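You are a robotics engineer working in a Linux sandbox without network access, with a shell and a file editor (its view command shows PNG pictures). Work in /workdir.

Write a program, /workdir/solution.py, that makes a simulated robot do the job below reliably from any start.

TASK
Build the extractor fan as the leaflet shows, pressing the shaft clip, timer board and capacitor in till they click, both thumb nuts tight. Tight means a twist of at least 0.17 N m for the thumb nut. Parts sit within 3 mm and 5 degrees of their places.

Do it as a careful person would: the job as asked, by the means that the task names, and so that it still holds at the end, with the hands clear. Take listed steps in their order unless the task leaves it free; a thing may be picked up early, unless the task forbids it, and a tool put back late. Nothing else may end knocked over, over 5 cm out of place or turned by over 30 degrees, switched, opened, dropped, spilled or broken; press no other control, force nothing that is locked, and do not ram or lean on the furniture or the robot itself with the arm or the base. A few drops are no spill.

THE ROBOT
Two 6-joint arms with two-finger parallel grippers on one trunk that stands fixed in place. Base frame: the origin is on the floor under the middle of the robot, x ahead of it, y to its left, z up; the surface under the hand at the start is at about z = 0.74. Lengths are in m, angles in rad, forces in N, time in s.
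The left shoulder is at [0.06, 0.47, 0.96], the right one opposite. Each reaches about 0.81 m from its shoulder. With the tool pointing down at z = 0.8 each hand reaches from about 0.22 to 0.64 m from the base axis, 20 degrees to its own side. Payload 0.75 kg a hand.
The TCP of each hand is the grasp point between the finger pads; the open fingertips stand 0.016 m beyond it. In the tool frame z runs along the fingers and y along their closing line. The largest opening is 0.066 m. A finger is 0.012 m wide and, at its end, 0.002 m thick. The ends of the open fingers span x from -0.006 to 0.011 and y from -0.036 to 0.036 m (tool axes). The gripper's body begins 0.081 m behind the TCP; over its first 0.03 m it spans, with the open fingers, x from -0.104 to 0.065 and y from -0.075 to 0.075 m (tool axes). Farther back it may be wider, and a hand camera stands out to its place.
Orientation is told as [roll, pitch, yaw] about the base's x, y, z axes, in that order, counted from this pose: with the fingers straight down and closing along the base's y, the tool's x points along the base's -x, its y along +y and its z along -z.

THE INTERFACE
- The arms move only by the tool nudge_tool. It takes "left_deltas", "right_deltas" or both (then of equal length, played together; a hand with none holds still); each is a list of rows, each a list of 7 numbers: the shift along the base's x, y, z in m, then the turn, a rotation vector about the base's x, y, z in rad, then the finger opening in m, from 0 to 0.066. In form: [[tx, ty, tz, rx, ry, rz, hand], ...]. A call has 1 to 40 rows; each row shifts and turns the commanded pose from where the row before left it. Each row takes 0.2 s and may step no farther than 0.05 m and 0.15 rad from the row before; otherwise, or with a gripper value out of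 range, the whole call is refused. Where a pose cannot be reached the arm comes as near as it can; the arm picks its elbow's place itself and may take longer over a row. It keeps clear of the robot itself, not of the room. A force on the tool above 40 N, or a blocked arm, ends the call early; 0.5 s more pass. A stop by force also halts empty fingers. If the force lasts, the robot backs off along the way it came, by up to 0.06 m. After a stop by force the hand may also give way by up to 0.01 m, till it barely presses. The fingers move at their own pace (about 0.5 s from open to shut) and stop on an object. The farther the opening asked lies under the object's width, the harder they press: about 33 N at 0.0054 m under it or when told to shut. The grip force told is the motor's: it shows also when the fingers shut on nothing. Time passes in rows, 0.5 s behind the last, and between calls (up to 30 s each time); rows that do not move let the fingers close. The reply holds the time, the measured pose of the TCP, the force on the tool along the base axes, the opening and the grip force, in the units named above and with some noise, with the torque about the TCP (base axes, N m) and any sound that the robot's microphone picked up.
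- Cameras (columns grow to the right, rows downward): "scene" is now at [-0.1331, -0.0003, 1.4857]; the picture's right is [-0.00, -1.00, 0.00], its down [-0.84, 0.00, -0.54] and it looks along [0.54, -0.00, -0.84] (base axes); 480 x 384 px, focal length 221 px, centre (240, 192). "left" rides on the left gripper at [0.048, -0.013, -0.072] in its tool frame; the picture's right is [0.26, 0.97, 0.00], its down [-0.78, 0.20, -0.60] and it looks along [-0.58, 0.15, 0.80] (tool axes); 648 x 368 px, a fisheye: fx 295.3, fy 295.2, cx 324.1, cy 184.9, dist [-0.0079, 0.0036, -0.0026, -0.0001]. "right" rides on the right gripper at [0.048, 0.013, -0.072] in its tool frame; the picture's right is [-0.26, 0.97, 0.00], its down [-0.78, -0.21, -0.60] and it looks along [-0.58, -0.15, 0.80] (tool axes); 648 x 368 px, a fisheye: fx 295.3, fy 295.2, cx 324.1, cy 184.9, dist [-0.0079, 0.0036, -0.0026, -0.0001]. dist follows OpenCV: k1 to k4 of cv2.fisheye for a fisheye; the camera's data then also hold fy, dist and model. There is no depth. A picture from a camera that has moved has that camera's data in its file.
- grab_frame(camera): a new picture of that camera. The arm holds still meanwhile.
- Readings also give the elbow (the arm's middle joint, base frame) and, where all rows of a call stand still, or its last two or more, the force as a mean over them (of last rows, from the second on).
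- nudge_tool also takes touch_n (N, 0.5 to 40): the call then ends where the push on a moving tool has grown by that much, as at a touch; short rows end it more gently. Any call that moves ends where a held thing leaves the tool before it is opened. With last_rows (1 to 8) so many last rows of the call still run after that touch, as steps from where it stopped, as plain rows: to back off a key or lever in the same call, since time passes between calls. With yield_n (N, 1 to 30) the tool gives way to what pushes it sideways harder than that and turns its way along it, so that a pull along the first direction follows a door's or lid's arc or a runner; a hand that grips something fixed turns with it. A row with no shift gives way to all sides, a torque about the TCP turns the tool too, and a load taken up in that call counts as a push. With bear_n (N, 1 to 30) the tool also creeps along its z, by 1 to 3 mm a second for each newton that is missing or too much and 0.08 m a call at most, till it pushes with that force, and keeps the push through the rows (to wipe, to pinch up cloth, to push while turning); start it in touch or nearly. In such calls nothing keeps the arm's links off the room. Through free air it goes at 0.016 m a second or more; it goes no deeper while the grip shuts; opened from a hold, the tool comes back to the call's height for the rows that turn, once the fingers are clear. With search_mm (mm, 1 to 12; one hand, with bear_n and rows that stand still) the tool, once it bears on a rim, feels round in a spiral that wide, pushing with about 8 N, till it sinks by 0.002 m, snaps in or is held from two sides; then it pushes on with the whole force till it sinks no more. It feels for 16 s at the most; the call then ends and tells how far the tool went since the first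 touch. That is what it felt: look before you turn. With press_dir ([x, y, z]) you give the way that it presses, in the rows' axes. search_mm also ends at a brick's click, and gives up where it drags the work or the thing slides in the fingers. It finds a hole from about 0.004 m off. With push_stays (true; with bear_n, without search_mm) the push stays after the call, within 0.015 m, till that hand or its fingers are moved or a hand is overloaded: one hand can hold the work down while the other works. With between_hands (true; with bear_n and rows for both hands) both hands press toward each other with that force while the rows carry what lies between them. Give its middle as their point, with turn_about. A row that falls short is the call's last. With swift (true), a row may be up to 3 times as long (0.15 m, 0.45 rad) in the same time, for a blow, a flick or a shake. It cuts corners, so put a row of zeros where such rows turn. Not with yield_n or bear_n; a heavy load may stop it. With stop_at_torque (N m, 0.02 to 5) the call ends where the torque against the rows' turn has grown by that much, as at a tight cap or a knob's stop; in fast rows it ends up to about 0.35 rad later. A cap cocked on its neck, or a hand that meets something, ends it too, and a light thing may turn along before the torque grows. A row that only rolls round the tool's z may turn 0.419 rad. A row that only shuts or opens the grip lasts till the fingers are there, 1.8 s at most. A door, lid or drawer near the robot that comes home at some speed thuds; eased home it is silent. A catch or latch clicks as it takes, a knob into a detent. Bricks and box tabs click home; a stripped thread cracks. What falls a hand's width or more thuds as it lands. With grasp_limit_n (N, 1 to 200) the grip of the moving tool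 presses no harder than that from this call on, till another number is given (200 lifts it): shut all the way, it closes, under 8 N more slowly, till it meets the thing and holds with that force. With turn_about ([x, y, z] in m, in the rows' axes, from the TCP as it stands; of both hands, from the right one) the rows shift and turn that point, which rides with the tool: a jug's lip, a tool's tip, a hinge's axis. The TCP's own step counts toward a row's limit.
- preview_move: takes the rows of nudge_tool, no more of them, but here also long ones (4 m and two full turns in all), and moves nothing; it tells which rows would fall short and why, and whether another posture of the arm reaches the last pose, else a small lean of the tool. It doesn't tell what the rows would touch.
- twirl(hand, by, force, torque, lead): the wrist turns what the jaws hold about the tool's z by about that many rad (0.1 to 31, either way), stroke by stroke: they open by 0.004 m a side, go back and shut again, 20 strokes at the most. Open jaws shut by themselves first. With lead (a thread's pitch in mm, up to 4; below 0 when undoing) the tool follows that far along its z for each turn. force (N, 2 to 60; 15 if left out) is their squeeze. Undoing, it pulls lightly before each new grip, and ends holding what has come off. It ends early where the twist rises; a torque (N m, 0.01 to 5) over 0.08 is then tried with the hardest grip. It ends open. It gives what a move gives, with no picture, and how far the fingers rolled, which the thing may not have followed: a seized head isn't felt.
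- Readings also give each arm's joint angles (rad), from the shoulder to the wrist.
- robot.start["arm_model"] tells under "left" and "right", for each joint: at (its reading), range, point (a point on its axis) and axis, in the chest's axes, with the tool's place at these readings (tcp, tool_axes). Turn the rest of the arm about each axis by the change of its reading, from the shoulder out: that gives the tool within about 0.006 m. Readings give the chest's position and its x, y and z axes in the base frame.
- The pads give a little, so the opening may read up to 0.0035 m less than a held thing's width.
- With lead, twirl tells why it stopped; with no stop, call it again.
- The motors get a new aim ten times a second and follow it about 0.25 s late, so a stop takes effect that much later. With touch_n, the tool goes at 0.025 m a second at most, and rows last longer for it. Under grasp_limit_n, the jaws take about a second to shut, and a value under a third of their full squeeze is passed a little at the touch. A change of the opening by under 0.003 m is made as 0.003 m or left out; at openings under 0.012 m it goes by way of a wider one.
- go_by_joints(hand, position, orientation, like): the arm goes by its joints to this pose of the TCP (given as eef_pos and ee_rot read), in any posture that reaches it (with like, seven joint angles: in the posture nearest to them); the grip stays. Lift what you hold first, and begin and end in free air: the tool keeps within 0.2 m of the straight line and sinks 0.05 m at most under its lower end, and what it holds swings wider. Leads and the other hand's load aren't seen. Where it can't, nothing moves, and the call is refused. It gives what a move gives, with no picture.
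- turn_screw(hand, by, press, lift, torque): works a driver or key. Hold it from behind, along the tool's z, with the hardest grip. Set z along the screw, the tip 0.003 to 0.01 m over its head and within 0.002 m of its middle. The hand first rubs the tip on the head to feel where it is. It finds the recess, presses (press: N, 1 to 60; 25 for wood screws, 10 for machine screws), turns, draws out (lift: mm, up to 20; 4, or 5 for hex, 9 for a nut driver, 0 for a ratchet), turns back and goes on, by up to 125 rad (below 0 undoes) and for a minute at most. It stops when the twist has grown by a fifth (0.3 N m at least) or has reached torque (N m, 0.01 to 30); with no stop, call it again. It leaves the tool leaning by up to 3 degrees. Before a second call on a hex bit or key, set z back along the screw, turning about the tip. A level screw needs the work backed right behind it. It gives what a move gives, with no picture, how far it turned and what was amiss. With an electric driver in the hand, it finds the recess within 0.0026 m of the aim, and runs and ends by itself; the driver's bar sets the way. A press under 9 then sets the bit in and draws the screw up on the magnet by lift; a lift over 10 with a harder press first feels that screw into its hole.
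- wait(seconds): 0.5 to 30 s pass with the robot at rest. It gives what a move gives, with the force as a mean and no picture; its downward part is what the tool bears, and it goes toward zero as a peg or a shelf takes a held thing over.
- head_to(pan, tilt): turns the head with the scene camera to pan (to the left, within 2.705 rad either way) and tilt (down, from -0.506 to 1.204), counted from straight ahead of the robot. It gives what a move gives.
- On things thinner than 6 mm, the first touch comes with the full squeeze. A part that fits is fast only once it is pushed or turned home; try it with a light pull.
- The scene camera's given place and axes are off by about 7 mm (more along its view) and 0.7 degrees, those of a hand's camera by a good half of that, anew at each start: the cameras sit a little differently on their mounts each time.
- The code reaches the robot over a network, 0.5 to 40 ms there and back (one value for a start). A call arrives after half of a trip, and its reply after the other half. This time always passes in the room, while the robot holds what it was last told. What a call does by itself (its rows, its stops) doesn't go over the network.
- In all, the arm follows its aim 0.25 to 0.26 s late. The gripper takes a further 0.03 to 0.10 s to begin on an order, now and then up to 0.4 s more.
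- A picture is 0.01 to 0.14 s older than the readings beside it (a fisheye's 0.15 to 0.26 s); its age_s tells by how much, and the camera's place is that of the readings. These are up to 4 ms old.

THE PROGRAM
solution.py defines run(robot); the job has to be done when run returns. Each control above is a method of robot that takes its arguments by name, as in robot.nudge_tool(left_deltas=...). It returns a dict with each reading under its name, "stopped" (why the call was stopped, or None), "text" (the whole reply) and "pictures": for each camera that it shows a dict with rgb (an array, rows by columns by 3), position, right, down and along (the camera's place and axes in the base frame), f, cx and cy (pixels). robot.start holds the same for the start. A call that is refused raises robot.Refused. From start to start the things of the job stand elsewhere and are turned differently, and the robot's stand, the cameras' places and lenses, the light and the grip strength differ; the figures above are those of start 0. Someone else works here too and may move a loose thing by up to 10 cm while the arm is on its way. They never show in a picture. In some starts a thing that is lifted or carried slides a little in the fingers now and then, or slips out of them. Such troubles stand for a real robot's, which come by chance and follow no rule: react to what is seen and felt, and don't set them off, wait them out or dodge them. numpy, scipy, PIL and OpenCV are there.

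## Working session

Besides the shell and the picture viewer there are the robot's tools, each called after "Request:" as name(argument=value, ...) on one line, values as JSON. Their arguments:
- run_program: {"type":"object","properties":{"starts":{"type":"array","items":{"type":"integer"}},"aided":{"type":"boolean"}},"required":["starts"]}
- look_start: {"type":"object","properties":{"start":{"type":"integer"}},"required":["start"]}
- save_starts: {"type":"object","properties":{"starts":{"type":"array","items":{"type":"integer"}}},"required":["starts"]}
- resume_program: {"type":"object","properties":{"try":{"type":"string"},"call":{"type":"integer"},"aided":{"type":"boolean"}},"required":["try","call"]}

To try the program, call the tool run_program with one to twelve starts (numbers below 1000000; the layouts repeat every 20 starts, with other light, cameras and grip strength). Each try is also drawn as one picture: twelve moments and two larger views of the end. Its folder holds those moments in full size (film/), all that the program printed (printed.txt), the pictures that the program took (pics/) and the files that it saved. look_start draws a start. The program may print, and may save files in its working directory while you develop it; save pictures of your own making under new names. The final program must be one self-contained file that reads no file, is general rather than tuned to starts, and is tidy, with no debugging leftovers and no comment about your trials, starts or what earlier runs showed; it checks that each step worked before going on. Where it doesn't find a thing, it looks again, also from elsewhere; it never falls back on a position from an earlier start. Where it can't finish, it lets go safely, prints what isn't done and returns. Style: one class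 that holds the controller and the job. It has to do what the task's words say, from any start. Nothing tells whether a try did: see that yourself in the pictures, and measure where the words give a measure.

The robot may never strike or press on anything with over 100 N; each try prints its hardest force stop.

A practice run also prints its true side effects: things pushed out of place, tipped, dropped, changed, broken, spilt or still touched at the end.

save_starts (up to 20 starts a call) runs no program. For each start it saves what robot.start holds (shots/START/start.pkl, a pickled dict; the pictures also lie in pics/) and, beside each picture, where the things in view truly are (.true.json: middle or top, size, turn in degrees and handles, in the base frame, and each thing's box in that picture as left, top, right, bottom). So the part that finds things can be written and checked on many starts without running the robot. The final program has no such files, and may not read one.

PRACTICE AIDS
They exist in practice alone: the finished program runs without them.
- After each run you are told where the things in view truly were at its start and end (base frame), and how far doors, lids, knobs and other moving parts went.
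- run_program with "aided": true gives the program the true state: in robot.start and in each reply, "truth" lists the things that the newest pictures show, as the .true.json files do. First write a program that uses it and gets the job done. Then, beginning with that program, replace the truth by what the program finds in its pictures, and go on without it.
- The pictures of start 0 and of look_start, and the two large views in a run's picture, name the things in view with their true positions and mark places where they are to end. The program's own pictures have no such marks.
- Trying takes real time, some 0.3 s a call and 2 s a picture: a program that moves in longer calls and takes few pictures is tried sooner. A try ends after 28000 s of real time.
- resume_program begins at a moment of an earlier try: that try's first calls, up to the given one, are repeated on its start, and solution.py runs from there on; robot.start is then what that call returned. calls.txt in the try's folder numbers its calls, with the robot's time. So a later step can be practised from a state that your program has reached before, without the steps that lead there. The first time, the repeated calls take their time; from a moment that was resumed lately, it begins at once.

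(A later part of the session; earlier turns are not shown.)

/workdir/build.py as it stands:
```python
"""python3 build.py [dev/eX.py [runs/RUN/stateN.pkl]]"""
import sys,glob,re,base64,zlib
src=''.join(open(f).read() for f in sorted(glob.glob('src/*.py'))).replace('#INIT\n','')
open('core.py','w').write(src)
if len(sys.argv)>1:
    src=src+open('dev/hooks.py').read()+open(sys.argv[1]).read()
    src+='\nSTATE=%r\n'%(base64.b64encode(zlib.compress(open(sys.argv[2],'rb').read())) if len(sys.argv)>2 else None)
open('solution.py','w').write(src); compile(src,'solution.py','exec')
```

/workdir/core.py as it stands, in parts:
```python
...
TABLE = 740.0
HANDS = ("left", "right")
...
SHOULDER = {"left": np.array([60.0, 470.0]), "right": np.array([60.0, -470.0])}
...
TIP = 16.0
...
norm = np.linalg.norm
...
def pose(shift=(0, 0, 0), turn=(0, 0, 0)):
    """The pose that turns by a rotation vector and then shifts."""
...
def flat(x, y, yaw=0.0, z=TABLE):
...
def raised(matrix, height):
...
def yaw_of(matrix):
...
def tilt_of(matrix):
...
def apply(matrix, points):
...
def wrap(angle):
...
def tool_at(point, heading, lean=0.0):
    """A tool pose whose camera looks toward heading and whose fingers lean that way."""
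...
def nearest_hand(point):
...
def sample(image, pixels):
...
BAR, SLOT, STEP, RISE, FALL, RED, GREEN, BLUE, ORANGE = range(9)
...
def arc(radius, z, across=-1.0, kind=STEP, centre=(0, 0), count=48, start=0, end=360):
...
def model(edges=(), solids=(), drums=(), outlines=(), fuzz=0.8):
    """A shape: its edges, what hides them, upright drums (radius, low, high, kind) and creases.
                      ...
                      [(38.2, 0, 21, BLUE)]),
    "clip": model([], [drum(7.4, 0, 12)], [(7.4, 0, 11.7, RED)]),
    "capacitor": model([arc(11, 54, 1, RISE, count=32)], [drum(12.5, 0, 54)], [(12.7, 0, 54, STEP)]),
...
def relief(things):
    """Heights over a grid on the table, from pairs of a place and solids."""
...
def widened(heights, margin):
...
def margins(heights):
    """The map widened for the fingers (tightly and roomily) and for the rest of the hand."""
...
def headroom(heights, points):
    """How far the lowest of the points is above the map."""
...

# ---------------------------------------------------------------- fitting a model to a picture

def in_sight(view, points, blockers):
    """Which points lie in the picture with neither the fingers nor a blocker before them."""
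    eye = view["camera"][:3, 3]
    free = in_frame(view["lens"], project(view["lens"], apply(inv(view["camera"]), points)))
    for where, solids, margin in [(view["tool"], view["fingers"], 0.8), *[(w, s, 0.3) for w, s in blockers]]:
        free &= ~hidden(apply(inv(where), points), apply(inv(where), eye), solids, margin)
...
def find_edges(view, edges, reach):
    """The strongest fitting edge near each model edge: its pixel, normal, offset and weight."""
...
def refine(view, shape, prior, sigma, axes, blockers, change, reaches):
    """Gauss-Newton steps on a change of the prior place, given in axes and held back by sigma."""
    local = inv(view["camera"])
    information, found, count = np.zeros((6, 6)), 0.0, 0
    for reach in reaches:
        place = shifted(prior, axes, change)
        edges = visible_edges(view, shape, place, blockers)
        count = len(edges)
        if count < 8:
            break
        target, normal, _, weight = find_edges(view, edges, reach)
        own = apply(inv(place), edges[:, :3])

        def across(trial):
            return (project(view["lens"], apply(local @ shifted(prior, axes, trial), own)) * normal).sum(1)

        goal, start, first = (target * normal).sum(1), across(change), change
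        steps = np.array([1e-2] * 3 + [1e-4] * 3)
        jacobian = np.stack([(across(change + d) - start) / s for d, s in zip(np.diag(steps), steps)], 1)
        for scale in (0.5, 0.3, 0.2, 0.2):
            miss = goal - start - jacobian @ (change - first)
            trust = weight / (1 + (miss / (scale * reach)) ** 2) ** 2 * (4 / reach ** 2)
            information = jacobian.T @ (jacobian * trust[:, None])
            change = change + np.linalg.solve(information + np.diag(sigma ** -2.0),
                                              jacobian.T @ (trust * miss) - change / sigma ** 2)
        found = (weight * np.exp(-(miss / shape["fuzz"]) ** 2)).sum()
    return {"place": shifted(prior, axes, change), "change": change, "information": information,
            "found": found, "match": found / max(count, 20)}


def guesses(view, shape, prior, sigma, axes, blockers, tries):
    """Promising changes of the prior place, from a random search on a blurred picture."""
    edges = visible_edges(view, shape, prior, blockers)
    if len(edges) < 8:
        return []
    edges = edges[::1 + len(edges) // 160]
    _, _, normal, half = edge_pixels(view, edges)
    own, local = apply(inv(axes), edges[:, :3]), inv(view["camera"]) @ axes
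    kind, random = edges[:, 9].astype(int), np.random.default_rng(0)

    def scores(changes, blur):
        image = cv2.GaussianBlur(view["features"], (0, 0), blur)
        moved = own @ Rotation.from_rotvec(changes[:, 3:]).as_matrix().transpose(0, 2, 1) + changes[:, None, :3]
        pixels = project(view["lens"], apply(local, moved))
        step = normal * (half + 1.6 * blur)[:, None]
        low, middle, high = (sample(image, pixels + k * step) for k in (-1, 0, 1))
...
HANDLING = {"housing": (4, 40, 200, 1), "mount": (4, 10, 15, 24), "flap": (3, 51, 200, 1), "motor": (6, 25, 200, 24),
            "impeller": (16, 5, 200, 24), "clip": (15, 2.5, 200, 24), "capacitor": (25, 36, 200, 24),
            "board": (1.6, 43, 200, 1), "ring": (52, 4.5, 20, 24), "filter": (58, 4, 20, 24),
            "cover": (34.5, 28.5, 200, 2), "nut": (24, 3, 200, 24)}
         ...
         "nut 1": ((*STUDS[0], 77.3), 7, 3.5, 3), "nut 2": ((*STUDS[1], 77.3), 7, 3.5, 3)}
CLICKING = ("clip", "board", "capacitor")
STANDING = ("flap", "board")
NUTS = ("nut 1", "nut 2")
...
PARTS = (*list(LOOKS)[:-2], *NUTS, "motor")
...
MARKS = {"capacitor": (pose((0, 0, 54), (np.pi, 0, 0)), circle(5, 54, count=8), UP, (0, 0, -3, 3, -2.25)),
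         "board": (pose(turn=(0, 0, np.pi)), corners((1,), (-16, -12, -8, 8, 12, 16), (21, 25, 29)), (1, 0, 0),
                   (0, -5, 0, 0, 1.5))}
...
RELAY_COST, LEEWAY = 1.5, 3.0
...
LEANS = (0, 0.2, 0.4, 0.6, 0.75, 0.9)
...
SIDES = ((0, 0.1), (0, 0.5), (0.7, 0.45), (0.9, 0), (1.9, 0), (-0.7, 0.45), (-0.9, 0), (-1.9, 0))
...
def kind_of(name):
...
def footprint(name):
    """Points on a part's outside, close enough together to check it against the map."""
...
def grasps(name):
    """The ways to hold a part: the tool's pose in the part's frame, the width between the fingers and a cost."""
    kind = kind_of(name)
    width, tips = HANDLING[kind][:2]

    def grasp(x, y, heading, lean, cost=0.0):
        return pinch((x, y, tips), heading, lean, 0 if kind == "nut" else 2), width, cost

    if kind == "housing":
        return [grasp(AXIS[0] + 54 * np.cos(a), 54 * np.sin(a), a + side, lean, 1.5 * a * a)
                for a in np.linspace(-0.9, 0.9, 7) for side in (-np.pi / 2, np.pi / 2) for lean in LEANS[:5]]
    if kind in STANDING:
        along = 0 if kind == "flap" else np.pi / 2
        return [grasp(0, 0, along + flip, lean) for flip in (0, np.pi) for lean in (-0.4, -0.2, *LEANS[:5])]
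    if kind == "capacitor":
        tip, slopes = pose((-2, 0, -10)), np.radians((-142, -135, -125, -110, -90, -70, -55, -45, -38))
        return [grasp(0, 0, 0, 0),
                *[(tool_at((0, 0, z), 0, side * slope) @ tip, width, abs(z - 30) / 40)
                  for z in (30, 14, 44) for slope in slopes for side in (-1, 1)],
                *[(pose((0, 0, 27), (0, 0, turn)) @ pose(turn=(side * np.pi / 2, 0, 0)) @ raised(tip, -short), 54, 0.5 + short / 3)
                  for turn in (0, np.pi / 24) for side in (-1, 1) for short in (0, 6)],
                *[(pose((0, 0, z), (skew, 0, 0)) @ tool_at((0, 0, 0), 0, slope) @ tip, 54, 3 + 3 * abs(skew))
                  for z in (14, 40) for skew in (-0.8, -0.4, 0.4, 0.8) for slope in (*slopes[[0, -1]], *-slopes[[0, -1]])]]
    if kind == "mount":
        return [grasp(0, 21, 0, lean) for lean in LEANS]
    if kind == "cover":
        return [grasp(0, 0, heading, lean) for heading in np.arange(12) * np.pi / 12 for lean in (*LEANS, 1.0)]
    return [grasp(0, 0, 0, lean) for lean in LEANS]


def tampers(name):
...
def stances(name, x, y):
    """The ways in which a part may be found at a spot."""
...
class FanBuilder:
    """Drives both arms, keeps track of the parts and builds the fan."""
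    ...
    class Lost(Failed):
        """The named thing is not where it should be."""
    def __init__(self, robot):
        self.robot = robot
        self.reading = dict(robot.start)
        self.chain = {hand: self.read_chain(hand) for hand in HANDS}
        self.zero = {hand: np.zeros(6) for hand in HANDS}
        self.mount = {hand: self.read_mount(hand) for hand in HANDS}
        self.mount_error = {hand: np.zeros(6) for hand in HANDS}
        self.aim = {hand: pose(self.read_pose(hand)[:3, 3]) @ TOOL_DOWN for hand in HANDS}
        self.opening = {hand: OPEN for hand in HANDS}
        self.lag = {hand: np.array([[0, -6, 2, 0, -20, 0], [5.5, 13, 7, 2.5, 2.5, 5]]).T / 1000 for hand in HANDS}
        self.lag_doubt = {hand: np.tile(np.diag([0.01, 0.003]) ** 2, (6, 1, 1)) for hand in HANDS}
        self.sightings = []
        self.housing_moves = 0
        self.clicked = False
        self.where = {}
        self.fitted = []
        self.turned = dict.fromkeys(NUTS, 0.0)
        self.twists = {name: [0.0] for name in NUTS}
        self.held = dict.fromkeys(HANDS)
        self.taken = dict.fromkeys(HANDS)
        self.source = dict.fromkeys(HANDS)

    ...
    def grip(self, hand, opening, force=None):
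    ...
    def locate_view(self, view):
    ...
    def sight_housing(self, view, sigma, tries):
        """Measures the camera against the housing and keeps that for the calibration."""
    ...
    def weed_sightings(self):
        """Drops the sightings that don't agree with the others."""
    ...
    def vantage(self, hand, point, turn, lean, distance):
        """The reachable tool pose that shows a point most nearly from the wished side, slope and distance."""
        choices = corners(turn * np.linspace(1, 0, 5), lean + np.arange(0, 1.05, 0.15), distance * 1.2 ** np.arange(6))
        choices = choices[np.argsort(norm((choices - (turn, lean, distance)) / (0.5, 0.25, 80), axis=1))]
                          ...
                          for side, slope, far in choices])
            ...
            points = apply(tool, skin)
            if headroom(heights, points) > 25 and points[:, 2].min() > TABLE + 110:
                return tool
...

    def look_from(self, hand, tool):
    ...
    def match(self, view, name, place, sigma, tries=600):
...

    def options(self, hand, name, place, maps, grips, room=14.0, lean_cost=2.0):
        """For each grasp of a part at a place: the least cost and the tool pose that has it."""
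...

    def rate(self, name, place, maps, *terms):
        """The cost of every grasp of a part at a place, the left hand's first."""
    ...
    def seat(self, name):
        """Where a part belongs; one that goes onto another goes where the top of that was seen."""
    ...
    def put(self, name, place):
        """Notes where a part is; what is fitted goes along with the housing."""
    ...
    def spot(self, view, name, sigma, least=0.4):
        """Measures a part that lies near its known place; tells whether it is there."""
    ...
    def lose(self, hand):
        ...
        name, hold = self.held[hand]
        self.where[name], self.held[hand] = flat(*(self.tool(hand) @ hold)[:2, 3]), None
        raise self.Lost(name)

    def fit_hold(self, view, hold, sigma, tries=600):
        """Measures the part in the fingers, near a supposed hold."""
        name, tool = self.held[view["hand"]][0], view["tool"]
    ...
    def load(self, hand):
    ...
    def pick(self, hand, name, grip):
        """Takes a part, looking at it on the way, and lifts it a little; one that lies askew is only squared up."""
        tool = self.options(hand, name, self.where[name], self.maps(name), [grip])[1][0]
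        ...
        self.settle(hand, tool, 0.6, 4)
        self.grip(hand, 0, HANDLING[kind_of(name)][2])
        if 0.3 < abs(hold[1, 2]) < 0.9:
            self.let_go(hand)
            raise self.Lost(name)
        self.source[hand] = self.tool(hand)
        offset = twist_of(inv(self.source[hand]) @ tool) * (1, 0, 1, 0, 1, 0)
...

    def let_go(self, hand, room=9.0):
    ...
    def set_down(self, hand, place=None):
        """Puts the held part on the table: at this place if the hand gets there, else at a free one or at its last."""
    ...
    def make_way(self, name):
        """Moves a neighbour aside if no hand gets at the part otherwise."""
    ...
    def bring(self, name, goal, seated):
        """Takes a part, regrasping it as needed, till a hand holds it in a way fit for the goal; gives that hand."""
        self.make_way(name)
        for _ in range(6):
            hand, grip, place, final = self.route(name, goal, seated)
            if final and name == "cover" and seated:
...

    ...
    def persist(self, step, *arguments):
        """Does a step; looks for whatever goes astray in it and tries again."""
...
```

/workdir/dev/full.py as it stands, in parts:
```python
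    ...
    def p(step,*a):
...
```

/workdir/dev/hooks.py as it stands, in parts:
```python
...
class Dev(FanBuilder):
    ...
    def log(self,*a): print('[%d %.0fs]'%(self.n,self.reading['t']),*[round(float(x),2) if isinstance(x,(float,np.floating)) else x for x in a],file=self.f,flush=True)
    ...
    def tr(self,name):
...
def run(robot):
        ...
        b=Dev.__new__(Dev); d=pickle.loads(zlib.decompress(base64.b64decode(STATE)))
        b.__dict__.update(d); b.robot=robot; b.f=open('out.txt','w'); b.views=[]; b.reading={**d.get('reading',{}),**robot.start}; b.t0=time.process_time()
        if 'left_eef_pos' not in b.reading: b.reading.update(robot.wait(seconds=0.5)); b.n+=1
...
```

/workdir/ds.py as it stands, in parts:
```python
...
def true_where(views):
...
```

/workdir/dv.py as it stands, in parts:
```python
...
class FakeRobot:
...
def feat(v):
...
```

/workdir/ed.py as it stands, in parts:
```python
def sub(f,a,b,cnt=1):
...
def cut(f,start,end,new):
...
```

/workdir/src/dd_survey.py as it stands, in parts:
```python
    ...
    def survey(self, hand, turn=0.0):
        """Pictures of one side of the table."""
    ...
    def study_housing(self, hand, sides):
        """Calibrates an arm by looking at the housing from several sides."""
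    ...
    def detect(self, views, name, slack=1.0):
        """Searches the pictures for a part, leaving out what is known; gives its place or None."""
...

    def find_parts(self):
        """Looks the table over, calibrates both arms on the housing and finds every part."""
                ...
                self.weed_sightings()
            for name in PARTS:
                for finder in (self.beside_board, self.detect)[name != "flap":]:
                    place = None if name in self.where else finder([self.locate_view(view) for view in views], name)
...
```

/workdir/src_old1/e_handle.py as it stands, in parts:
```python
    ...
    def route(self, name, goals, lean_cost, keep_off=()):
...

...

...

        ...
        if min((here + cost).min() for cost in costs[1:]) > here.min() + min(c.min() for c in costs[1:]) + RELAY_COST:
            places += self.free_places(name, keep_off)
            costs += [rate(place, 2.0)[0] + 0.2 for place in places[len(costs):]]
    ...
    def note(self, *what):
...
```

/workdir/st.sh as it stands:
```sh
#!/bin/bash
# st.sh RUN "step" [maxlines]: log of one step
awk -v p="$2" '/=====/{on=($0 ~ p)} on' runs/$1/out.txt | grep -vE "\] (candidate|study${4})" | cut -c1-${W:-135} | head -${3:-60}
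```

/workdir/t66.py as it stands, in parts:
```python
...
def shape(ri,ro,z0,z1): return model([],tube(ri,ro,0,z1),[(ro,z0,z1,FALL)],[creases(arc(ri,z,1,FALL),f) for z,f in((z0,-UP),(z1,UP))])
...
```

View /workdir/pics/m.png

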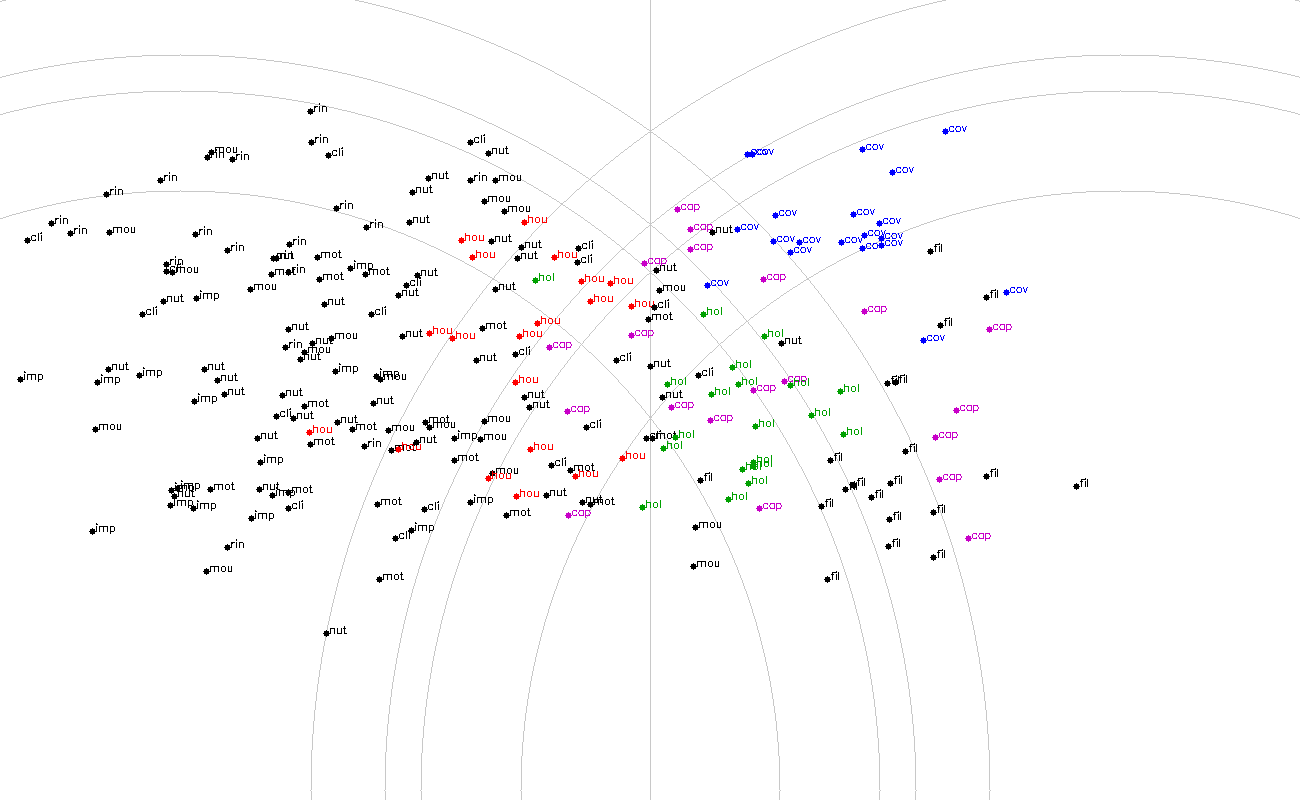

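```bash
cd /workdir && cp -r src src_040 && cat > e1.py <<'E'
from ed import *
sub('c_fit','''        count = len(edges)
        if count < 8:
            break
        target, normal, _, weight = find_edges(view, edges, reach)
''','''        if len(edges) < 8:
            break
        target, normal, offset, weight = find_edges(view, edges, reach)
        glare = sample(view["features"], target - normal * offset[:, None])[:, 0] > GLARE
''')
sub('c_fit','''        found = (weight * np.exp(-(miss / shape["fuzz"]) ** 2)).sum()
''','''        hits = weight * np.exp(-(miss / shape["fuzz"]) ** 2)
        found, count = hits.sum(), (1 - 0.7 * glare * (1 - hits)).sum()
''')
sub('c_fit','''# ---------------------------------------------------------------- fitting a model to a picture

''','''# ---------------------------------------------------------------- fitting a model to a picture

# A picture is burnt out where it is brighter than this; an edge that is missing there counts for less.
GLARE = 350


''')
cut('dd_survey','''    def find_parts(self):''','''            for name in PARTS:
                for finder''','''    def find_housing(self, views):
        """Finds the housing, not taking the cover for it, and calibrates the arms on it; tells whether that worked."""
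        self.where, self.sightings = {}, []
        for name in ("cover", "housing"):
            place = self.detect(views, name, 3.0)
            if place is not None:
                self.put(name, flat(*place[:2, 3], yaw_of(place)))
        if "housing" in self.where:
            for hand in HANDS:
                self.study_housing(hand, SIDES)
            for view in views:
                self.sight_housing(self.locate_view(view), (3, 3, 3, 1, 1, 1), 600)
            self.weed_sightings()
        self.where.pop("cover", None)
        return len(self.sightings) > 5

    def find_parts(self):
        """Looks the table over till it has found every part."""
        views, calibrated = [], False
        for turn in (0.0, 0.7, -0.7):
            views += self.survey("left", turn) + self.survey("right", turn)
            calibrated = calibrated or self.find_housing(views)
''')
sub('dd_survey','''            for name in PARTS:
                for finder''','''            for name in PARTS if calibrated else ():
                for finder''')
E
cat ed.py; PYTHONPATH=. python3 e1.py && python3 build.py && sed -n '/def find_housing/,/def place_holder/p' src/dd_survey.py
cat > t82.py <<'E'
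from ds import *
import time
for run in sys.argv[1:]:
    b,V=load(run); W=true_where(V[:12]); log=[]; b.note=lambda *a: log.append(a)
    b.zero={h:np.zeros(6) for h in HANDS}; b.mount_error={h:np.zeros(6) for h in HANDS}
    S=[feat(b.locate_view(v)) for v in V[:12]]; o=[]; t=time.time()
    for n in('cover','housing'):
        log.clear(); p=b.detect(S,n,3.0)
        if p is not None: b.where[n]=flat(*p[:2,3],yaw_of(p))
        o+=[n,None if p is None else (round(norm((p-W[n])[:2,3])),round(np.degrees(wrap(yaw_of(p)-yaw_of(W[n]))))),[(round(float(l[3]),2),l[4]) for l in log if norm(l[2]-W[n][:2,3])<60][:1],'others',max([(l[4][0],round(float(l[3]),2)) for l in log if norm(l[2]-W[n][:2,3])>110],default=0)]
    print(run,*o,'%.0fs'%(time.time()-t),flush=True)
E
(python3 t82.py 040_start12{0,1,2,3,4,5} > /tmp/a.txt &  python3 t82.py 040_start1{26,28,29,30,31,35} 039_start119; wait; cat /tmp/a.txt)
```

```text
def sub(f,a,b,cnt=1):
    f='src/'+f+'.py' if '/' not in f else f
    s=open(f).read(); assert s.count(a)>=1,(f,a); open(f,'w').write(s.replace(a,b) if cnt==0 else s.replace(a,b,cnt))
def cut(f,start,end,new):
    f='src/'+f+'.py' if '/' not in f else f
    s=open(f).read(); i=s.index(start); j=s.index(end,i+1) if end else len(s); open(f,'w').write(s[:i]+new+s[j:])
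    def find_housing(self, views):
        """Finds the housing, not taking the cover for it, and calibrates the arms on it; tells whether that worked."""
        self.where, self.sightings = {}, []
        for name in ("cover", "housing"):
            place = self.detect(views, name, 3.0)
            if place is not None:
                self.put(name, flat(*place[:2, 3], yaw_of(place)))
        if "housing" in self.where:
            for hand in HANDS:
                self.study_housing(hand, SIDES)
            for view in views:
                self.sight_housing(self.locate_view(view), (3, 3, 3, 1, 1, 1), 600)
            self.weed_sightings()
        self.where.pop("cover", None)
        return len(self.sightings) > 5

    def find_parts(self):
        """Looks the table over till it has found every part."""
        views, calibrated = [], False
        for turn in (0.0, 0.7, -0.7):
            views += self.survey("left", turn) + self.survey("right", turn)
            calibrated = calibrated or self.find_housing(views)
            for name in PARTS if calibrated else ():
                for finder in (self.beside_board, self.detect)[name != "flap":]:
                    place = None if name in self.where else finder([self.locate_view(view) for view in views], name)
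                    if place is not None:
                        self.put(name, place)
            if all(name in self.where for name in PARTS):
                break
        else:
            raise self.Failed("not found: " + ", ".join(name for name in PARTS if name not in self.where))
        self.place_holder()
        for name in MARKS:
            self.orient(views, name)
        for name in SEATS:
            point = apply(self.where[name], footprint(name).mean(0))
            hand = nearest_hand(point)
            tool = self.vantage(hand, point, 0, 0, 170) if span(hand, point) > 700 else None
            if tool is not None:
                self.spot(self.look_from(hand, tool), name, (8, 8, 1, 0.3, 0.3, 5))

    def place_holder(self):
040_start126 cover (14, -179) [(0.8, [0.88, 0.88])] others (0.27, 0.62) housing (15, -1) [(0.68, [0.82, 0.81])] others (0.37, 0.36) 16s
040_start128 cover (8, -178) [(0.74, [0.9, 0.87])] others (0.5, 0.47) housing (32, -1) [(0.56, [0.84, 0.84])] others (0.25, 0.33) 17s
040_start129 cover (5, 0) [(0.79, [0.81, 0.79])] others (0.34, 0.59) housing (39, -2) [(0.66, [0.86])] others (0.26, 0.29) 12s
040_start130 cover (18, 3) [(0.83, [0.84, 0.9])] others (0.27, 0.53) housing (9, 1) [(0.6, [0.81, 0.82])] others (0.22, 0.49) 10s
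040_start131 cover (25, -179) [(0.7, [0.87, 0.84])] others (0.3, 0.33) housing (37, 1) [(0.58, [0.82, 0.85])] others (0.38, 0.55) 17s
040_start135 cover (8, 178) [(0.69, [0.83, 0.84])] others (0.28, 0.51) housing (13, -2) [(0.59, [0.83, 0.8])] others (0.28, 0.43) 11s
039_start119 cover (17, 178) [(0.77, [0.9, 0.57])] others (0.25, 0.57) housing (13, -2) [(0.66, [0.81])] others (0.28, 0.29) 12s
040_start120 cover (18, -176) [(0.73, [0.81, 0.81])] others (0.34, 0.39) housing (1, -1) [(0.52, [0.74, 0.66])] others (0.36, 0.21) 21s
040_start121 cover (18, 1) [(0.8, [0.85, 0.87])] others (0.37, 0.42) housing (10, -2) [(0.56, [0.73, 0.84])] others (0.44, 0.48) 27s
040_start122 cover (4, 1) [(0.7, [0.89, 0.86])] others (0.21, 0.66) housing (11, 1) [(0.72, [0.73])] others (0.47, 0.26) 21s
040_start123 cover (20, 179) [(0.75, [0.88, 0.86])] others (0.34, 0.58) housing (21, -3) [(0.65, [0.82, 0.77])] others (0.19, 0.46) 15s
040_start124 cover (13, 2) [(0.75, [0.85, 0.91])] others (0.31, 0.5) housing (18, -3) [(0.6, [0.88, 0.82])] others (0.23, 0.51) 13s
040_start125 cover (27, 3) [(0.66, [0.5, 0.9])] others (0.27, 0.52) housing (25, 3) [(0.59, [0.82, 0.81])] others (0.27, 0.26) 24s
```

```bash
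cd /workdir && cat > t83.py <<'E'
from dv import *
b=FanBuilder(FakeRobot(0)); maps=margins(relief([]))
for a in range(0,91,5):
    out=[]
    for s in range(690,775,4):
        az=0.6; P=flat(*(SHOULDER['right']+s*np.array([np.cos(az),np.sin(az)])),az+np.radians(a))@pose((0, 0, 12.5), (0, np.pi / 2, 0)) @ pose((0, 0, -27))
        c=b.rate('capacitor',P,maps)
        if np.isfinite(c.min()): out.append((s,int(c.argmin())%(len(c)//2),round(float(c.min()),1)))
    print(a,out[-1],out[:-1:3])
E
python3 t83.py; W=170 ./st.sh 040_start135 "install capacitor" 200 | grep -E "route|LOST|found again|grip|inhand" | head -30
```

```text
0 (750, 19, 6.3) [(690, 5, 1.0), (702, 23, 1.2), (714, 23, 1.8), (726, 21, 2.3), (738, 21, 3.2)]
5 (750, 19, 6.8) [(690, 5, 1.0), (702, 23, 1.3), (714, 23, 1.8), (726, 21, 2.4), (738, 21, 3.7)]
10 (746, 19, 6.0) [(690, 5, 1.1), (702, 23, 1.3), (714, 23, 2.0), (726, 21, 2.4), (738, 19, 3.8)]
15 (750, 73, 11.5) [(690, 23, 1.2), (702, 23, 1.5), (714, 3, 2.1), (726, 21, 2.4), (738, 19, 4.0)]
20 (750, 73, 10.7) [(690, 23, 1.2), (702, 23, 1.7), (714, 21, 2.2), (726, 21, 3.2), (738, 19, 7.3)]
25 (750, 73, 11.0) [(690, 23, 1.4), (702, 3, 2.0), (714, 21, 2.3), (726, 19, 4.6), (738, 73, 7.6)]
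30 (746, 73, 9.9) [(690, 23, 1.7), (702, 21, 2.2), (714, 19, 3.5), (726, 73, 7.5), (738, 73, 7.6)]
35 (746, 77, 12.3) [(690, 21, 2.1), (702, 21, 3.3), (714, 73, 7.4), (726, 73, 7.5), (738, 73, 7.7)]
40 (746, 77, 11.3) [(690, 21, 2.5), (702, 73, 7.3), (714, 73, 7.3), (726, 73, 7.5), (738, 77, 8.8)]
45 (746, 77, 11.2) [(690, 89, 7.2), (702, 73, 7.1), (714, 73, 7.3), (726, 73, 7.8), (738, 77, 8.8)]
50 (746, 77, 12.2) [(690, 62, 5.6), (702, 73, 7.1), (714, 73, 7.3), (726, 77, 8.7), (738, 77, 8.8)]
55 (742, 77, 11.8) [(690, 57, 2.6), (702, 62, 6.0), (714, 77, 8.6), (726, 77, 8.7), (738, 77, 9.5)]
60 (738, 77, 12.3) [(690, 57, 2.2), (702, 61, 3.6), (714, 62, 7.1), (726, 77, 8.7)]
65 (730, 77, 11.4) [(690, 61, 1.9), (702, 57, 2.4), (714, 61, 4.2), (726, 77, 9.1)]
70 (734, 62, 9.8) [(690, 61, 1.7), (702, 57, 2.3), (714, 57, 3.2), (726, 62, 5.4)]
75 (738, 62, 8.8) [(690, 61, 1.5), (702, 61, 2.0), (714, 57, 2.5), (726, 61, 4.1)]
80 (742, 62, 8.8) [(690, 61, 1.5), (702, 61, 1.9), (714, 57, 2.5), (726, 61, 4.0), (738, 62, 6.5)]
85 (746, 62, 9.7) [(690, 61, 1.5), (702, 61, 1.8), (714, 57, 2.5), (726, 61, 3.9), (738, 62, 5.5)]
90 (746, 62, 9.2) [(690, 61, 1.5), (702, 61, 1.8), (714, 57, 2.5), (726, 57, 3.9), (738, 62, 5.5)]
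[461 758s] route capacitor left 89 23.81 [480.  327.  752.5] False
[472 779s] LOST capacitor
[474 783s] found again capacitor [ 2.78  9.64 -0.15]
[477 797s] route capacitor left 3 13.99 [526.5  216.62 752.5 ] False
[480 813s] LOST capacitor
[482 817s] found again capacitor [ -9.17 -23.85   0.1 ]
[485 830s] route capacitor left 21 14.33 [526.5  216.62 752.5 ] False
[497 858s] grip capacitor 23.5 22.9 [ 0.37  0.15  0.22  0.   -0.    0.  ]
[499 860s] inhand capacitor below tcp 8.54 tilt 90 89.4 err [0.   0.   1.11] w 23.5
[501 863s] inhand capacitor below tcp 7.8 tilt 91 90.76 err [ 0.   0.  -0.3] w 23.5
[507 872s] route capacitor left 16 7.73 [420. 240. 740.] False
[515 893s] grip capacitor 23.5 23.1 [-0.19 -0.23 -0.18  0.   -0.    0.  ]
[517 895s] inhand capacitor below tcp 8.18 tilt 90 89.99 err [ 0.    0.   -0.03] w 23.5
[519 901s] inhand capacitor below tcp 9.25 tilt 0 0.51 err [0.   0.   0.78] w 23.5
[526 912s] route capacitor left 0 2.68 [378.84 143.06 744.27] True
[536 924s] grip capacitor 23.5 23.5 [ 0.61  0.38  1.3   0.    0.   -0.  ]
[538 926s] inhand capacitor below tcp 24.2 tilt 0 0.51 err [0.   0.   0.58] w 23.5
[540 930s] inhand capacitor below tcp 23.91 tilt 0 0.15 err [ 1.08 -0.38  0.47] w 23.5
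[548 939s] inhand capacitor below tcp 23.8 tilt 0 0.05 err [ 1.15 -0.55  0.34] w 23.5
```

```bash
cd /workdir && cat > e2.py <<'E'
from ed import *
cut('cc_parts','''    if kind == "capacitor":
        tip, slopes''','''    if kind == "mount":''','')
sub('cc_parts','''    return [grasp(0, 0, 0, lean) for lean in LEANS]

''','''    return [grasp(0, 0, 0, lean) for lean in LEANS[:1 if kind == "capacitor" else None]]


@cache
def slants(name):
    """More ways to hold a part that is not upright: at slopes that serve to turn it up, and askew to reach far."""
    radius, height = ROLLING[kind_of(name)]

    def grasp(z, slope, depth, skew=0.0, width=2 * radius, cost=0.0):
        return pose((0, 0, z), (skew, 0, 0)) @ tool_at((0, 0, 0), 0, np.radians(slope)) @ pose((-2, 0, depth - TIP)), width, cost

    if name != "capacitor":
        return [grasp(height / 2 + max(8.5 - height / 2, 0) * np.sign(90 - slope), side * slope, 3.5)
                for slope in (38, 52, 70, 90, 110, 128, 142, 160, 175) for side in (-1, 1)]
    return [*[grasp(z, side * slope, 6, cost=abs(z - 30) / 40)
              for z in (30, 14, 44) for slope in (38, 45, 55, 70, 90, 110, 125, 135, 142) for side in (-1, 1)],
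            *[grasp(27, side * 90, depth, ...)]]

''')
E
grep -n "grasps(\|rests(\|stances(\|free_places(\|LYING\|vantage(" src/*.py | cut -c1-170
```

```text
src/cc_parts.py:45:LYING = pose((0, 0, 12.5), (0, np.pi / 2, 0)) @ pose((0, 0, -27))
src/cc_parts.py:72:def grasps(name):
src/cc_parts.py:128:def rests(name, x, y):
src/cc_parts.py:132:        return [flat(x, y)] + [flat(x, y, yaw) @ LYING for yaw in turns]
src/cc_parts.py:138:def free_places(name, heights):
src/cc_parts.py:141:    places = [place for x in range(240, 560, step) for y in range(-420, 421, step) for place in rests(name, x, y)]
src/cc_parts.py:145:def stances(name, x, y):
src/cc_parts.py:149:    return rests(name, x, y)[:7] if name == "capacitor" else rests(name, x, y)
src/dd_survey.py:4:    def vantage(self, hand, point, turn, lean, distance):
src/dd_survey.py:33:            tool = self.vantage(hand, self.where["housing"][:3, 3] + (0, 0, 40), turn, lean, 210)
src/dd_survey.py:64:            fits = [self.match(chosen[0], name, raised(place, lift), sigma) for place in stances(name, *spot[:2])]
src/dd_survey.py:116:            tool = self.vantage(hand, point, side, lean, 170)
src/dd_survey.py:158:            tool = self.vantage(hand, point, 0, 0, 170) if span(hand, point) > 700 else None
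src/dd_survey.py:181:            tool = self.vantage(hand, point, turn, 0, 300)
src/de_plan.py:34:        return np.concatenate([self.options(hand, name, place, maps, grasps(name), *terms)[0] for hand in HANDS])
src/de_plan.py:48:            places += free_places(name, self.heights(name))
src/de_plan.py:58:        side, grip = divmod((costs[0] + costs[first]).argmin(), len(grasps(name)))
src/de_plan.py:60:        return HANDS[side], grasps(name)[grip], places[first], first == 1
src/de_plan.py:64:        maps, places = margins(heights - (0 if grips is None else LEEWAY)), free_places(name, heights)
src/de_plan.py:66:            grips, start = grasps(name), self.where[name]
src/de_plan.py:93:        grips = grasps(name)
src/de_plan.py:102:        return np.minimum(direct, best + min(picks.min(), 9) + 2 * RELAY_COST) if rests(name, 0, 0) else direct
src/de_plan.py:124:            total += min((pick + seat).min(), pick.min() + seat.min() + 2 * RELAY_COST if rests(name, 0, 0) else np.inf)
src/e_handle.py:164:        return None if rests(name, 0, 0) else place
src/f_job.py:120:            tool = None if turn is None else self.vantage(hand, place[:3, 3], turn, 0, 170)
```

```bash
cd /workdir && cat > e2.py <<'E'
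from ed import *
cut('cc_parts','''    if kind == "capacitor":
        tip, slopes''','''    if kind == "mount":''','')
sub('cc_parts','''LYING = pose((0, 0, 12.5), (0, np.pi / 2, 0)) @ pose((0, 0, -27))
''','')
sub('cc_parts','''CLICKING = (''','''# For parts that can lie on their side or stand on their head: the radius and the height of what they roll on.
ROLLING = {"capacitor": (12.5, 54), "clip": (7.4, 11.7), "nut": (12, 14), "mount": (23, 17.3), "motor": (18, 20.4)}
CLICKING = (''')
sub('cc_parts','''    return [grasp(0, 0, 0, lean) for lean in LEANS]

''','''    return [grasp(0, 0, 0, lean) for lean in LEANS[:1 if kind == "capacitor" else None]]


@cache
def slants(name):
    """More ways to hold a part that is not upright: at slopes that serve to turn it up, and askew to reach far."""
    radius, height = ROLLING[kind_of(name)]

    def grasp(z, slope, depth, skew=0.0):
        return pose((0, 0, z), (skew, 0, 0)) @ tool_at((0, 0, 0), 0, np.radians(slope)) @ pose((-2, 0, depth - TIP))

    if name != "capacitor":
        return [(grasp(height / 2 + max(8.5 - height / 2, 0) * np.sign(90 - slope), side * slope, 3.5), 2 * radius, 0.0)
                for slope in (38, 52, 70, 90, 110, 128, 142, 170) for side in (-1, 1)]
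    return [*[(grasp(z, side * slope, 6), 2 * radius, abs(z - 30) / 40)
              for z in (30, 14, 44) for slope in (38, 45, 55, 70, 90, 110, 125, 135, 142) for side in (-1, 1)],
            *[(pose(turn=(0, 0, turn)) @ grasp(27, 0, depth, side * np.pi / 2), height, 2.5 - depth / 3)
              for turn in (0, np.pi / 24) for side in (-1, 1) for depth in (6, 0)],
            *[(grasp(z, slope, depth, side * skew), height, cost) for slope in (-142, -38, 38, 142) for side in (-1, 1)
              for z, depth, skew, cost in ((27, 3, 1.1, 3.0), (13, 6, 0.4, 4.0), (41, 6, 0.4, 4.0))]]

''')
cut('cc_parts','''def rests(name, x, y):''',None,'''def rests(name, x, y, tipped):
    """The ways in which a part can be at a spot on the table; the flap and the board stand in their holder."""
    turns = np.arange(12) * np.pi / 6
    if tipped:
        radius, height = ROLLING[kind_of(name)]
        lying = pose((0, 0, radius), (0, np.pi / 2, 0)) @ pose((0, 0, -height / 2))
        upset = [flat(x, y) @ pose((0, 0, height), (np.pi, 0, 0))] if name in ("clip", *NUTS) else []
        return [flat(x, y), *[flat(x, y, yaw) @ lying for yaw in turns], *upset]
    if name in STANDING:
        return [flat(x, y, yaw, TABLE + 10) for yaw in turns[:6]]
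    return [flat(x, y, yaw) for yaw in turns[:{"cover": 6, "housing": 12}.get(name, 1)]]
''')
sub('de_plan','''    def options(self''','''    def grips(self, name):
        return grasps(name) + (slants(name) if name in self.tipped else [])

    def free_places(self, name, heights):
        """Places on the table, within reach, where a part could be put down."""
        if name in STANDING:
            return []
        heights, step = widened(heights, 22), 60 if name in ("cover", "housing", *self.tipped) else 30
        return [place for x in range(240, 560, step) for y in range(-420, 421, step)
                for place in rests(name, x, y, name in self.tipped) if headroom(heights, apply(place, footprint(name))) > -1]

    def options(self''')
sub('de_plan','maps, grasps(name), *terms','maps, self.grips(name), *terms')
sub('de_plan','places += free_places','places += self.free_places')
sub('de_plan','len(grasps(name)))','len(self.grips(name)))')
sub('de_plan','grasps(name)[grip]','self.grips(name)[grip]')
sub('de_plan','LEEWAY)), free_places','LEEWAY)), self.free_places')
sub('de_plan','grips, start = grasps(name)','grips, start = self.grips(name)')
sub('de_plan','        grips = grasps(name)','        grips = self.grips(name)')
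sub('de_plan','return np.minimum(direct, best + min(picks.min(), 9) + 2 * RELAY_COST) if rests(name, 0, 0) else direct','return direct if name in STANDING else np.minimum(direct, best + min(picks.min(), 9) + 2 * RELAY_COST)')
sub('de_plan','pick.min() + seat.min() + 2 * RELAY_COST if rests(name, 0, 0) else np.inf)','np.inf if name in STANDING else pick.min() + seat.min() + 2 * RELAY_COST)')
sub('e_handle','return None if rests(name, 0, 0) else place','return place if name in STANDING else None')
sub('dd_survey','''            fits = [self.match(chosen[0], name, raised(place, lift), sigma) for place in stances(name, *spot[:2])]
''','''            places = rests(name, *spot[:2], name in self.tipped)
            fits = [self.match(chosen[0], name, raised(place, lift), sigma) for place in places[:7 if name in MARKS else None]]
''')
sub('dd_survey','def vantage(self, hand, point, turn, lean, distance):','def vantage(self, hand, point, turn, lean, distance, floor=110):')
sub('dd_survey','> TABLE + 110:','> TABLE + floor:')
sub('dd_survey','''    def find_housing(self''','''    def inspect(self, name):
        """Finds out how a part that may have tipped over is lying, by a close look from several sides."""
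        point = apply(self.where[name], (0, 0, ROLLING[kind_of(name)][1] / 2))
        hand = nearest_hand(point)
        tools = [self.vantage(hand, point, turn, 0.2, 140, 50) for turn in (1.6, -1.6, 0)]
        views = [self.look_from(hand, tool) for tool in tools if tool is not None]
        fits = [[self.match(view, name, place, (4, 4, 1, 0.3, 0.3, 8)) for view in views]
                for place in rests(name, *point[:2], True)]
        merits = [sum(found["found"] * found["match"] for found in each) for each in fits]
        best = [found for found in fits[np.argmax(merits)] if found["match"] > 0.45]
        self.note("inspect", name, np.round(merits), *fits[np.argmax(merits)])
        if not best:
            raise self.Lost(name)
        self.where[name] = best[-1]["place"]
        if tilt_of(self.where[name]) < 0.1:
            self.tipped.remove(name)

    def find_housing(self''')
sub('d_robot','''        self.fitted = []
''','''        self.fitted = []
        self.tipped = {"capacitor"}
''')
sub('e_handle','''[:2, 3]), None
        raise self.Lost(name)
''','''[:2, 3]), None
        if kind_of(name) in ROLLING:
            self.tipped.add(name)
        raise self.Lost(name)
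''')
sub('e_handle','''        self.make_way(name)
        for _ in range(6):
''','''        for _ in range(8):
            if name in self.tipped and name not in MARKS:
                self.inspect(name)
            self.make_way(name)
''')
sub('e_handle','''lifts it a little; one that lies askew is only squared up."""''','''lifts it a little; one that lies askew is squared up gently."""''')
sub('e_handle','''        self.grip(hand, 0, HANDLING[kind_of(name)][2])
        if 0.3 < abs(hold[1, 2]) < 0.9:
            self.let_go(hand)
            raise self.Lost(name)
''','''        if 0.3 < abs(hold[1, 2]) < 0.95:
            self.grip(hand, 0, 7)
        if 0.3 < abs(hold[1, 2]) < 0.6:
            hold = pose((2, 0, 10), np.cross(hold[:3, 2], hold[:3, 2] * (1.1, 0, 1.1))) @ pose((-2, 0, -10)) @ hold
        self.grip(hand, 0, HANDLING[kind_of(name)][2])
''')
sub('b_shapes','"clip": model([], ','"clip": model([arc(4.2, 0, 1, RISE, count=24)], ')
E
PYTHONPATH=. python3 e2.py && python3 build.py && sed -i 's/@LYING/@rests("capacitor",0,0,True)[1]@np.eye(4)/; s/T=T@pose(turn=(0,0,np.pi))@rests/T=T@pose((0,0,-TABLE),(0,0,np.pi))@rests/' ds.py && python3 t83.py
```

```text
0 (750, 36, 6.3) [(690, 14, 1.0), (702, 32, 1.2), (714, 32, 1.8), (726, 34, 2.3), (738, 34, 3.2)]
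5 (750, 36, 6.8) [(690, 14, 1.0), (702, 32, 1.3), (714, 32, 1.8), (726, 34, 2.4), (738, 34, 3.7)]
10 (746, 36, 6.0) [(690, 14, 1.1), (702, 32, 1.3), (714, 32, 2.0), (726, 34, 2.4), (738, 36, 3.8)]
15 (750, 85, 10.7) [(690, 32, 1.2), (702, 32, 1.5), (714, 16, 2.1), (726, 34, 2.4), (738, 36, 4.0)]
20 (750, 85, 9.9) [(690, 32, 1.2), (702, 32, 1.7), (714, 34, 2.2), (726, 34, 3.2), (738, 36, 7.3)]
25 (750, 85, 10.2) [(690, 32, 1.4), (702, 16, 2.0), (714, 34, 2.3), (726, 36, 4.6), (738, 85, 7.3)]
30 (750, 85, 11.6) [(690, 32, 1.7), (702, 34, 2.2), (714, 36, 3.5), (726, 85, 7.3), (738, 85, 7.4)]
35 (746, 85, 11.5) [(690, 34, 2.1), (702, 34, 3.3), (714, 85, 7.2), (726, 85, 7.3), (738, 85, 7.4)]
40 (738, 85, 10.0) [(690, 34, 2.5), (702, 84, 4.4), (714, 84, 5.7), (726, 85, 7.3)]
45 (730, 84, 8.4) [(690, 84, 4.2), (702, 84, 4.3), (714, 84, 5.2), (726, 84, 6.2)]
50 (738, 84, 10.4) [(690, 84, 4.2), (702, 84, 4.2), (714, 84, 4.7), (726, 84, 5.9)]
55 (738, 84, 8.3) [(690, 57, 2.6), (702, 84, 4.2), (714, 84, 4.7), (726, 84, 5.8)]
60 (742, 84, 9.7) [(690, 57, 2.2), (702, 61, 3.6), (714, 84, 4.7), (730, 84, 5.9)]
65 (742, 84, 9.5) [(690, 61, 1.9), (702, 57, 2.4), (714, 61, 4.2), (726, 84, 5.8), (738, 84, 7.2)]
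70 (738, 84, 8.0) [(690, 61, 1.7), (702, 57, 2.3), (714, 57, 3.2), (726, 62, 5.4)]
75 (738, 62, 8.8) [(690, 61, 1.5), (702, 61, 2.0), (714, 57, 2.5), (726, 61, 4.1)]
80 (742, 62, 8.8) [(690, 61, 1.5), (702, 61, 1.9), (714, 57, 2.5), (726, 61, 4.0), (738, 62, 6.5)]
85 (746, 62, 9.7) [(690, 61, 1.5), (702, 61, 1.8), (714, 57, 2.5), (726, 61, 3.9), (738, 62, 5.5)]
90 (746, 62, 9.2) [(690, 61, 1.5), (702, 61, 1.8), (714, 57, 2.5), (726, 57, 3.9), (738, 62, 5.5)]
```

```bash
cd /workdir && cat > dev/e60.py <<'E'
def experiment(b):
    """lay parts on their side and look at them"""
    insp=b.inspect
    for n in ('nut 1','clip','motor','mount'):
        b.log('=====',n); b.tipped.add(n); b.inspect=lambda n:None
        P=[p for p in b.free_places(n,b.heights(n)) if abs(p[2,2])<0.1 and 0<p[1,3]<330 and 290<p[0,3]<490]
        maps=b.maps(n); r0=b.rate(n,b.where[n],maps); P=P[::3]; c=[(r0+b.rate(n,p,maps)).min() for p in P]; goal=P[int(np.argmin(c))]; b.log('goal',goal[:3,3],goal[:3,2],min(c))
        try:
            b.persist(lambda: b.set_down(b.bring(n,goal,False),goal))
            insp(n)
        except b.Failed as e: b.log('FAILED',repr(e))
        b.log('TRUE',b.tr(kind_of(n)),b.where[n][:3,3],b.where[n][:3,2])
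    del b.inspect
E
python3 build.py dev/e60.py runs/040_start124/state64.pkl; ls runs/040_start131 runs/040_start135
```

```text
runs/040_start131:
calls.txt
film
film.png
out.txt
pics
printed.txt
solution.py
state0.pkl
state134.pkl
state208.pkl
state260.pkl
state314.pkl
state365.pkl
state410.pkl
state461.pkl
state505.pkl
state68.pkl
views.pkl
views2.pkl
views3.pkl

runs/040_start135:
calls.txt
film
film.png
out.txt
pics
printed.txt
solution.py
state0.pkl
state1086.pkl
state1088.pkl
state132.pkl
state233.pkl
state282.pkl
state328.pkl
state375.pkl
state415.pkl
state461.pkl
state572.pkl
state612.pkl
state65.pkl
state658.pkl
state713.pkl
state901.pkl
views.pkl
views2.pkl
views3.pkl
```

Request:
resume_program(try="040_start124", call=64, aided=true)

```text
start 124: the program ran to its end; ended at 168 s after 0 calls; force stops 0; side effects: none; picture: runs/041_start124/film.png
truly, at the start (base frame, m): fan housing middle [0.468, 0.135, 0.782], turned -99.0 degrees; draught flap middle [0.444, -0.092, 0.781], turned -80.0 degrees; rubber motor mount middle [0.561, 0.4, 0.748], turned -88.0 degrees; fan motor middle [0.444, 0.346, 0.763], turned -174.0 degrees; blue impeller middle [0.36, 0.479, 0.75], turned -27.0 degrees; grey inlet ring middle [0.67, 0.18, 0.747], turned -167.0 degrees; round lint filter middle [0.367, -0.24, 0.747], turned -122.0 degrees; grille cover middle [0.636, -0.203, 0.76], turned 81.0 degrees; timer board middle [0.485, -0.085, 0.779], turned -170.0 degrees; capacitor middle [0.621, -0.04, 0.752], turned 25.0 degrees; thumb nut middle [0.484, 0.0, 0.747], turned -145.0 degrees; thumb nut middle [0.47, 0.433, 0.747], turned 31.0 degrees; yellow brush barrel middle [0.378, -1.042, 0.769], turned -90.0 degrees
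truly, at the end (base frame, m): fan housing middle [0.468, 0.135, 0.782], turned -99.0 degrees; draught flap middle [0.444, -0.092, 0.781], turned -80.0 degrees; rubber motor mount middle [0.561, 0.4, 0.748], turned -88.0 degrees; fan motor middle [0.444, 0.346, 0.763], turned -174.0 degrees; blue impeller middle [0.36, 0.479, 0.75], turned -27.0 degrees; grey inlet ring middle [0.67, 0.18, 0.747], turned -167.0 degrees; round lint filter middle [0.367, -0.24, 0.747], turned -122.0 degrees; grille cover middle [0.636, -0.203, 0.76], turned 81.0 degrees; timer board middle [0.485, -0.085, 0.779], turned -170.0 degrees; capacitor middle [0.621, -0.04, 0.752], turned 25.0 degrees; thumb nut middle [0.484, 0.0, 0.747], turned -145.0 degrees; thumb nut middle [0.47, 0.433, 0.747], turned 31.0 degrees; small slotted holder middle [0.466, -0.088, 0.756], turned -80.0 degrees; leaflet middle [0.856, 0.119, 0.873], turned -93.0 degrees
EXC ecent call last):
  File "solution.py", line 2026, in run
    try: experiment(b)
         ~~~~~~~~~~^^^
  File "solution.py", line 2047, in experiment
    b.log('=====',n); b.tipped.add(n); b.inspect=lambda n:None
                      ^^^^^^^^
AttributeError: 'Dev' object has no attribute 'tipped'
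```

```bash
cd /workdir && sed -i "s/        b.__dict__.update(d); b.robot/        b.tipped={'capacitor'}; b.__dict__.update(d); b.robot/" dev/hooks.py && python3 build.py dev/e60.py runs/040_start124/state64.pkl
```

```text
(no output)
```

Request:
resume_program(try="040_start124", call=64, aided=true)

```text
start 124: the program ran to its end; ended at 501 s after 169 calls; force stops 0; side effects: none; picture: runs/042_start124/film.png
truly, at the start (base frame, m): fan housing middle [0.468, 0.135, 0.782], turned -99.0 degrees; draught flap middle [0.444, -0.092, 0.781], turned -80.0 degrees; rubber motor mount middle [0.561, 0.4, 0.748], turned -88.0 degrees; fan motor middle [0.444, 0.346, 0.763], turned -174.0 degrees; blue impeller middle [0.36, 0.479, 0.75], turned -27.0 degrees; grey inlet ring middle [0.67, 0.18, 0.747], turned -167.0 degrees; round lint filter middle [0.367, -0.24, 0.747], turned -122.0 degrees; grille cover middle [0.636, -0.203, 0.76], turned 81.0 degrees; timer board middle [0.485, -0.085, 0.779], turned -170.0 degrees; capacitor middle [0.621, -0.04, 0.752], turned 25.0 degrees; thumb nut middle [0.484, 0.0, 0.747], turned -145.0 degrees; thumb nut middle [0.47, 0.433, 0.747], turned 31.0 degrees; yellow brush barrel middle [0.378, -1.042, 0.769], turned -90.0 degrees
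truly, at the end (base frame, m): fan housing middle [0.468, 0.135, 0.782], turned -99.0 degrees; draught flap middle [0.444, -0.092, 0.781], turned -80.0 degrees; rubber motor mount middle [0.308, 0.115, 0.763], turned -173.0 degrees; fan motor middle [0.376, 0.304, 0.758], turned -60.0 degrees; blue impeller middle [0.36, 0.479, 0.75], turned -27.0 degrees; grey inlet ring middle [0.67, 0.18, 0.747], turned -167.0 degrees; round lint filter middle [0.367, -0.24, 0.747], turned -122.0 degrees; grille cover middle [0.636, -0.203, 0.76], turned 81.0 degrees; red shaft clip middle [0.302, -0.002, 0.747], turned 120.0 degrees; timer board middle [0.485, -0.085, 0.779], turned -170.0 degrees; capacitor middle [0.621, -0.04, 0.752], turned 25.0 degrees; thumb nut middle [0.484, 0.0, 0.747], turned -145.0 degrees; thumb nut middle [0.484, 0.297, 0.751], turned 120.0 degrees; small slotted holder middle [0.466, -0.088, 0.756], turned -80.0 degrees
```

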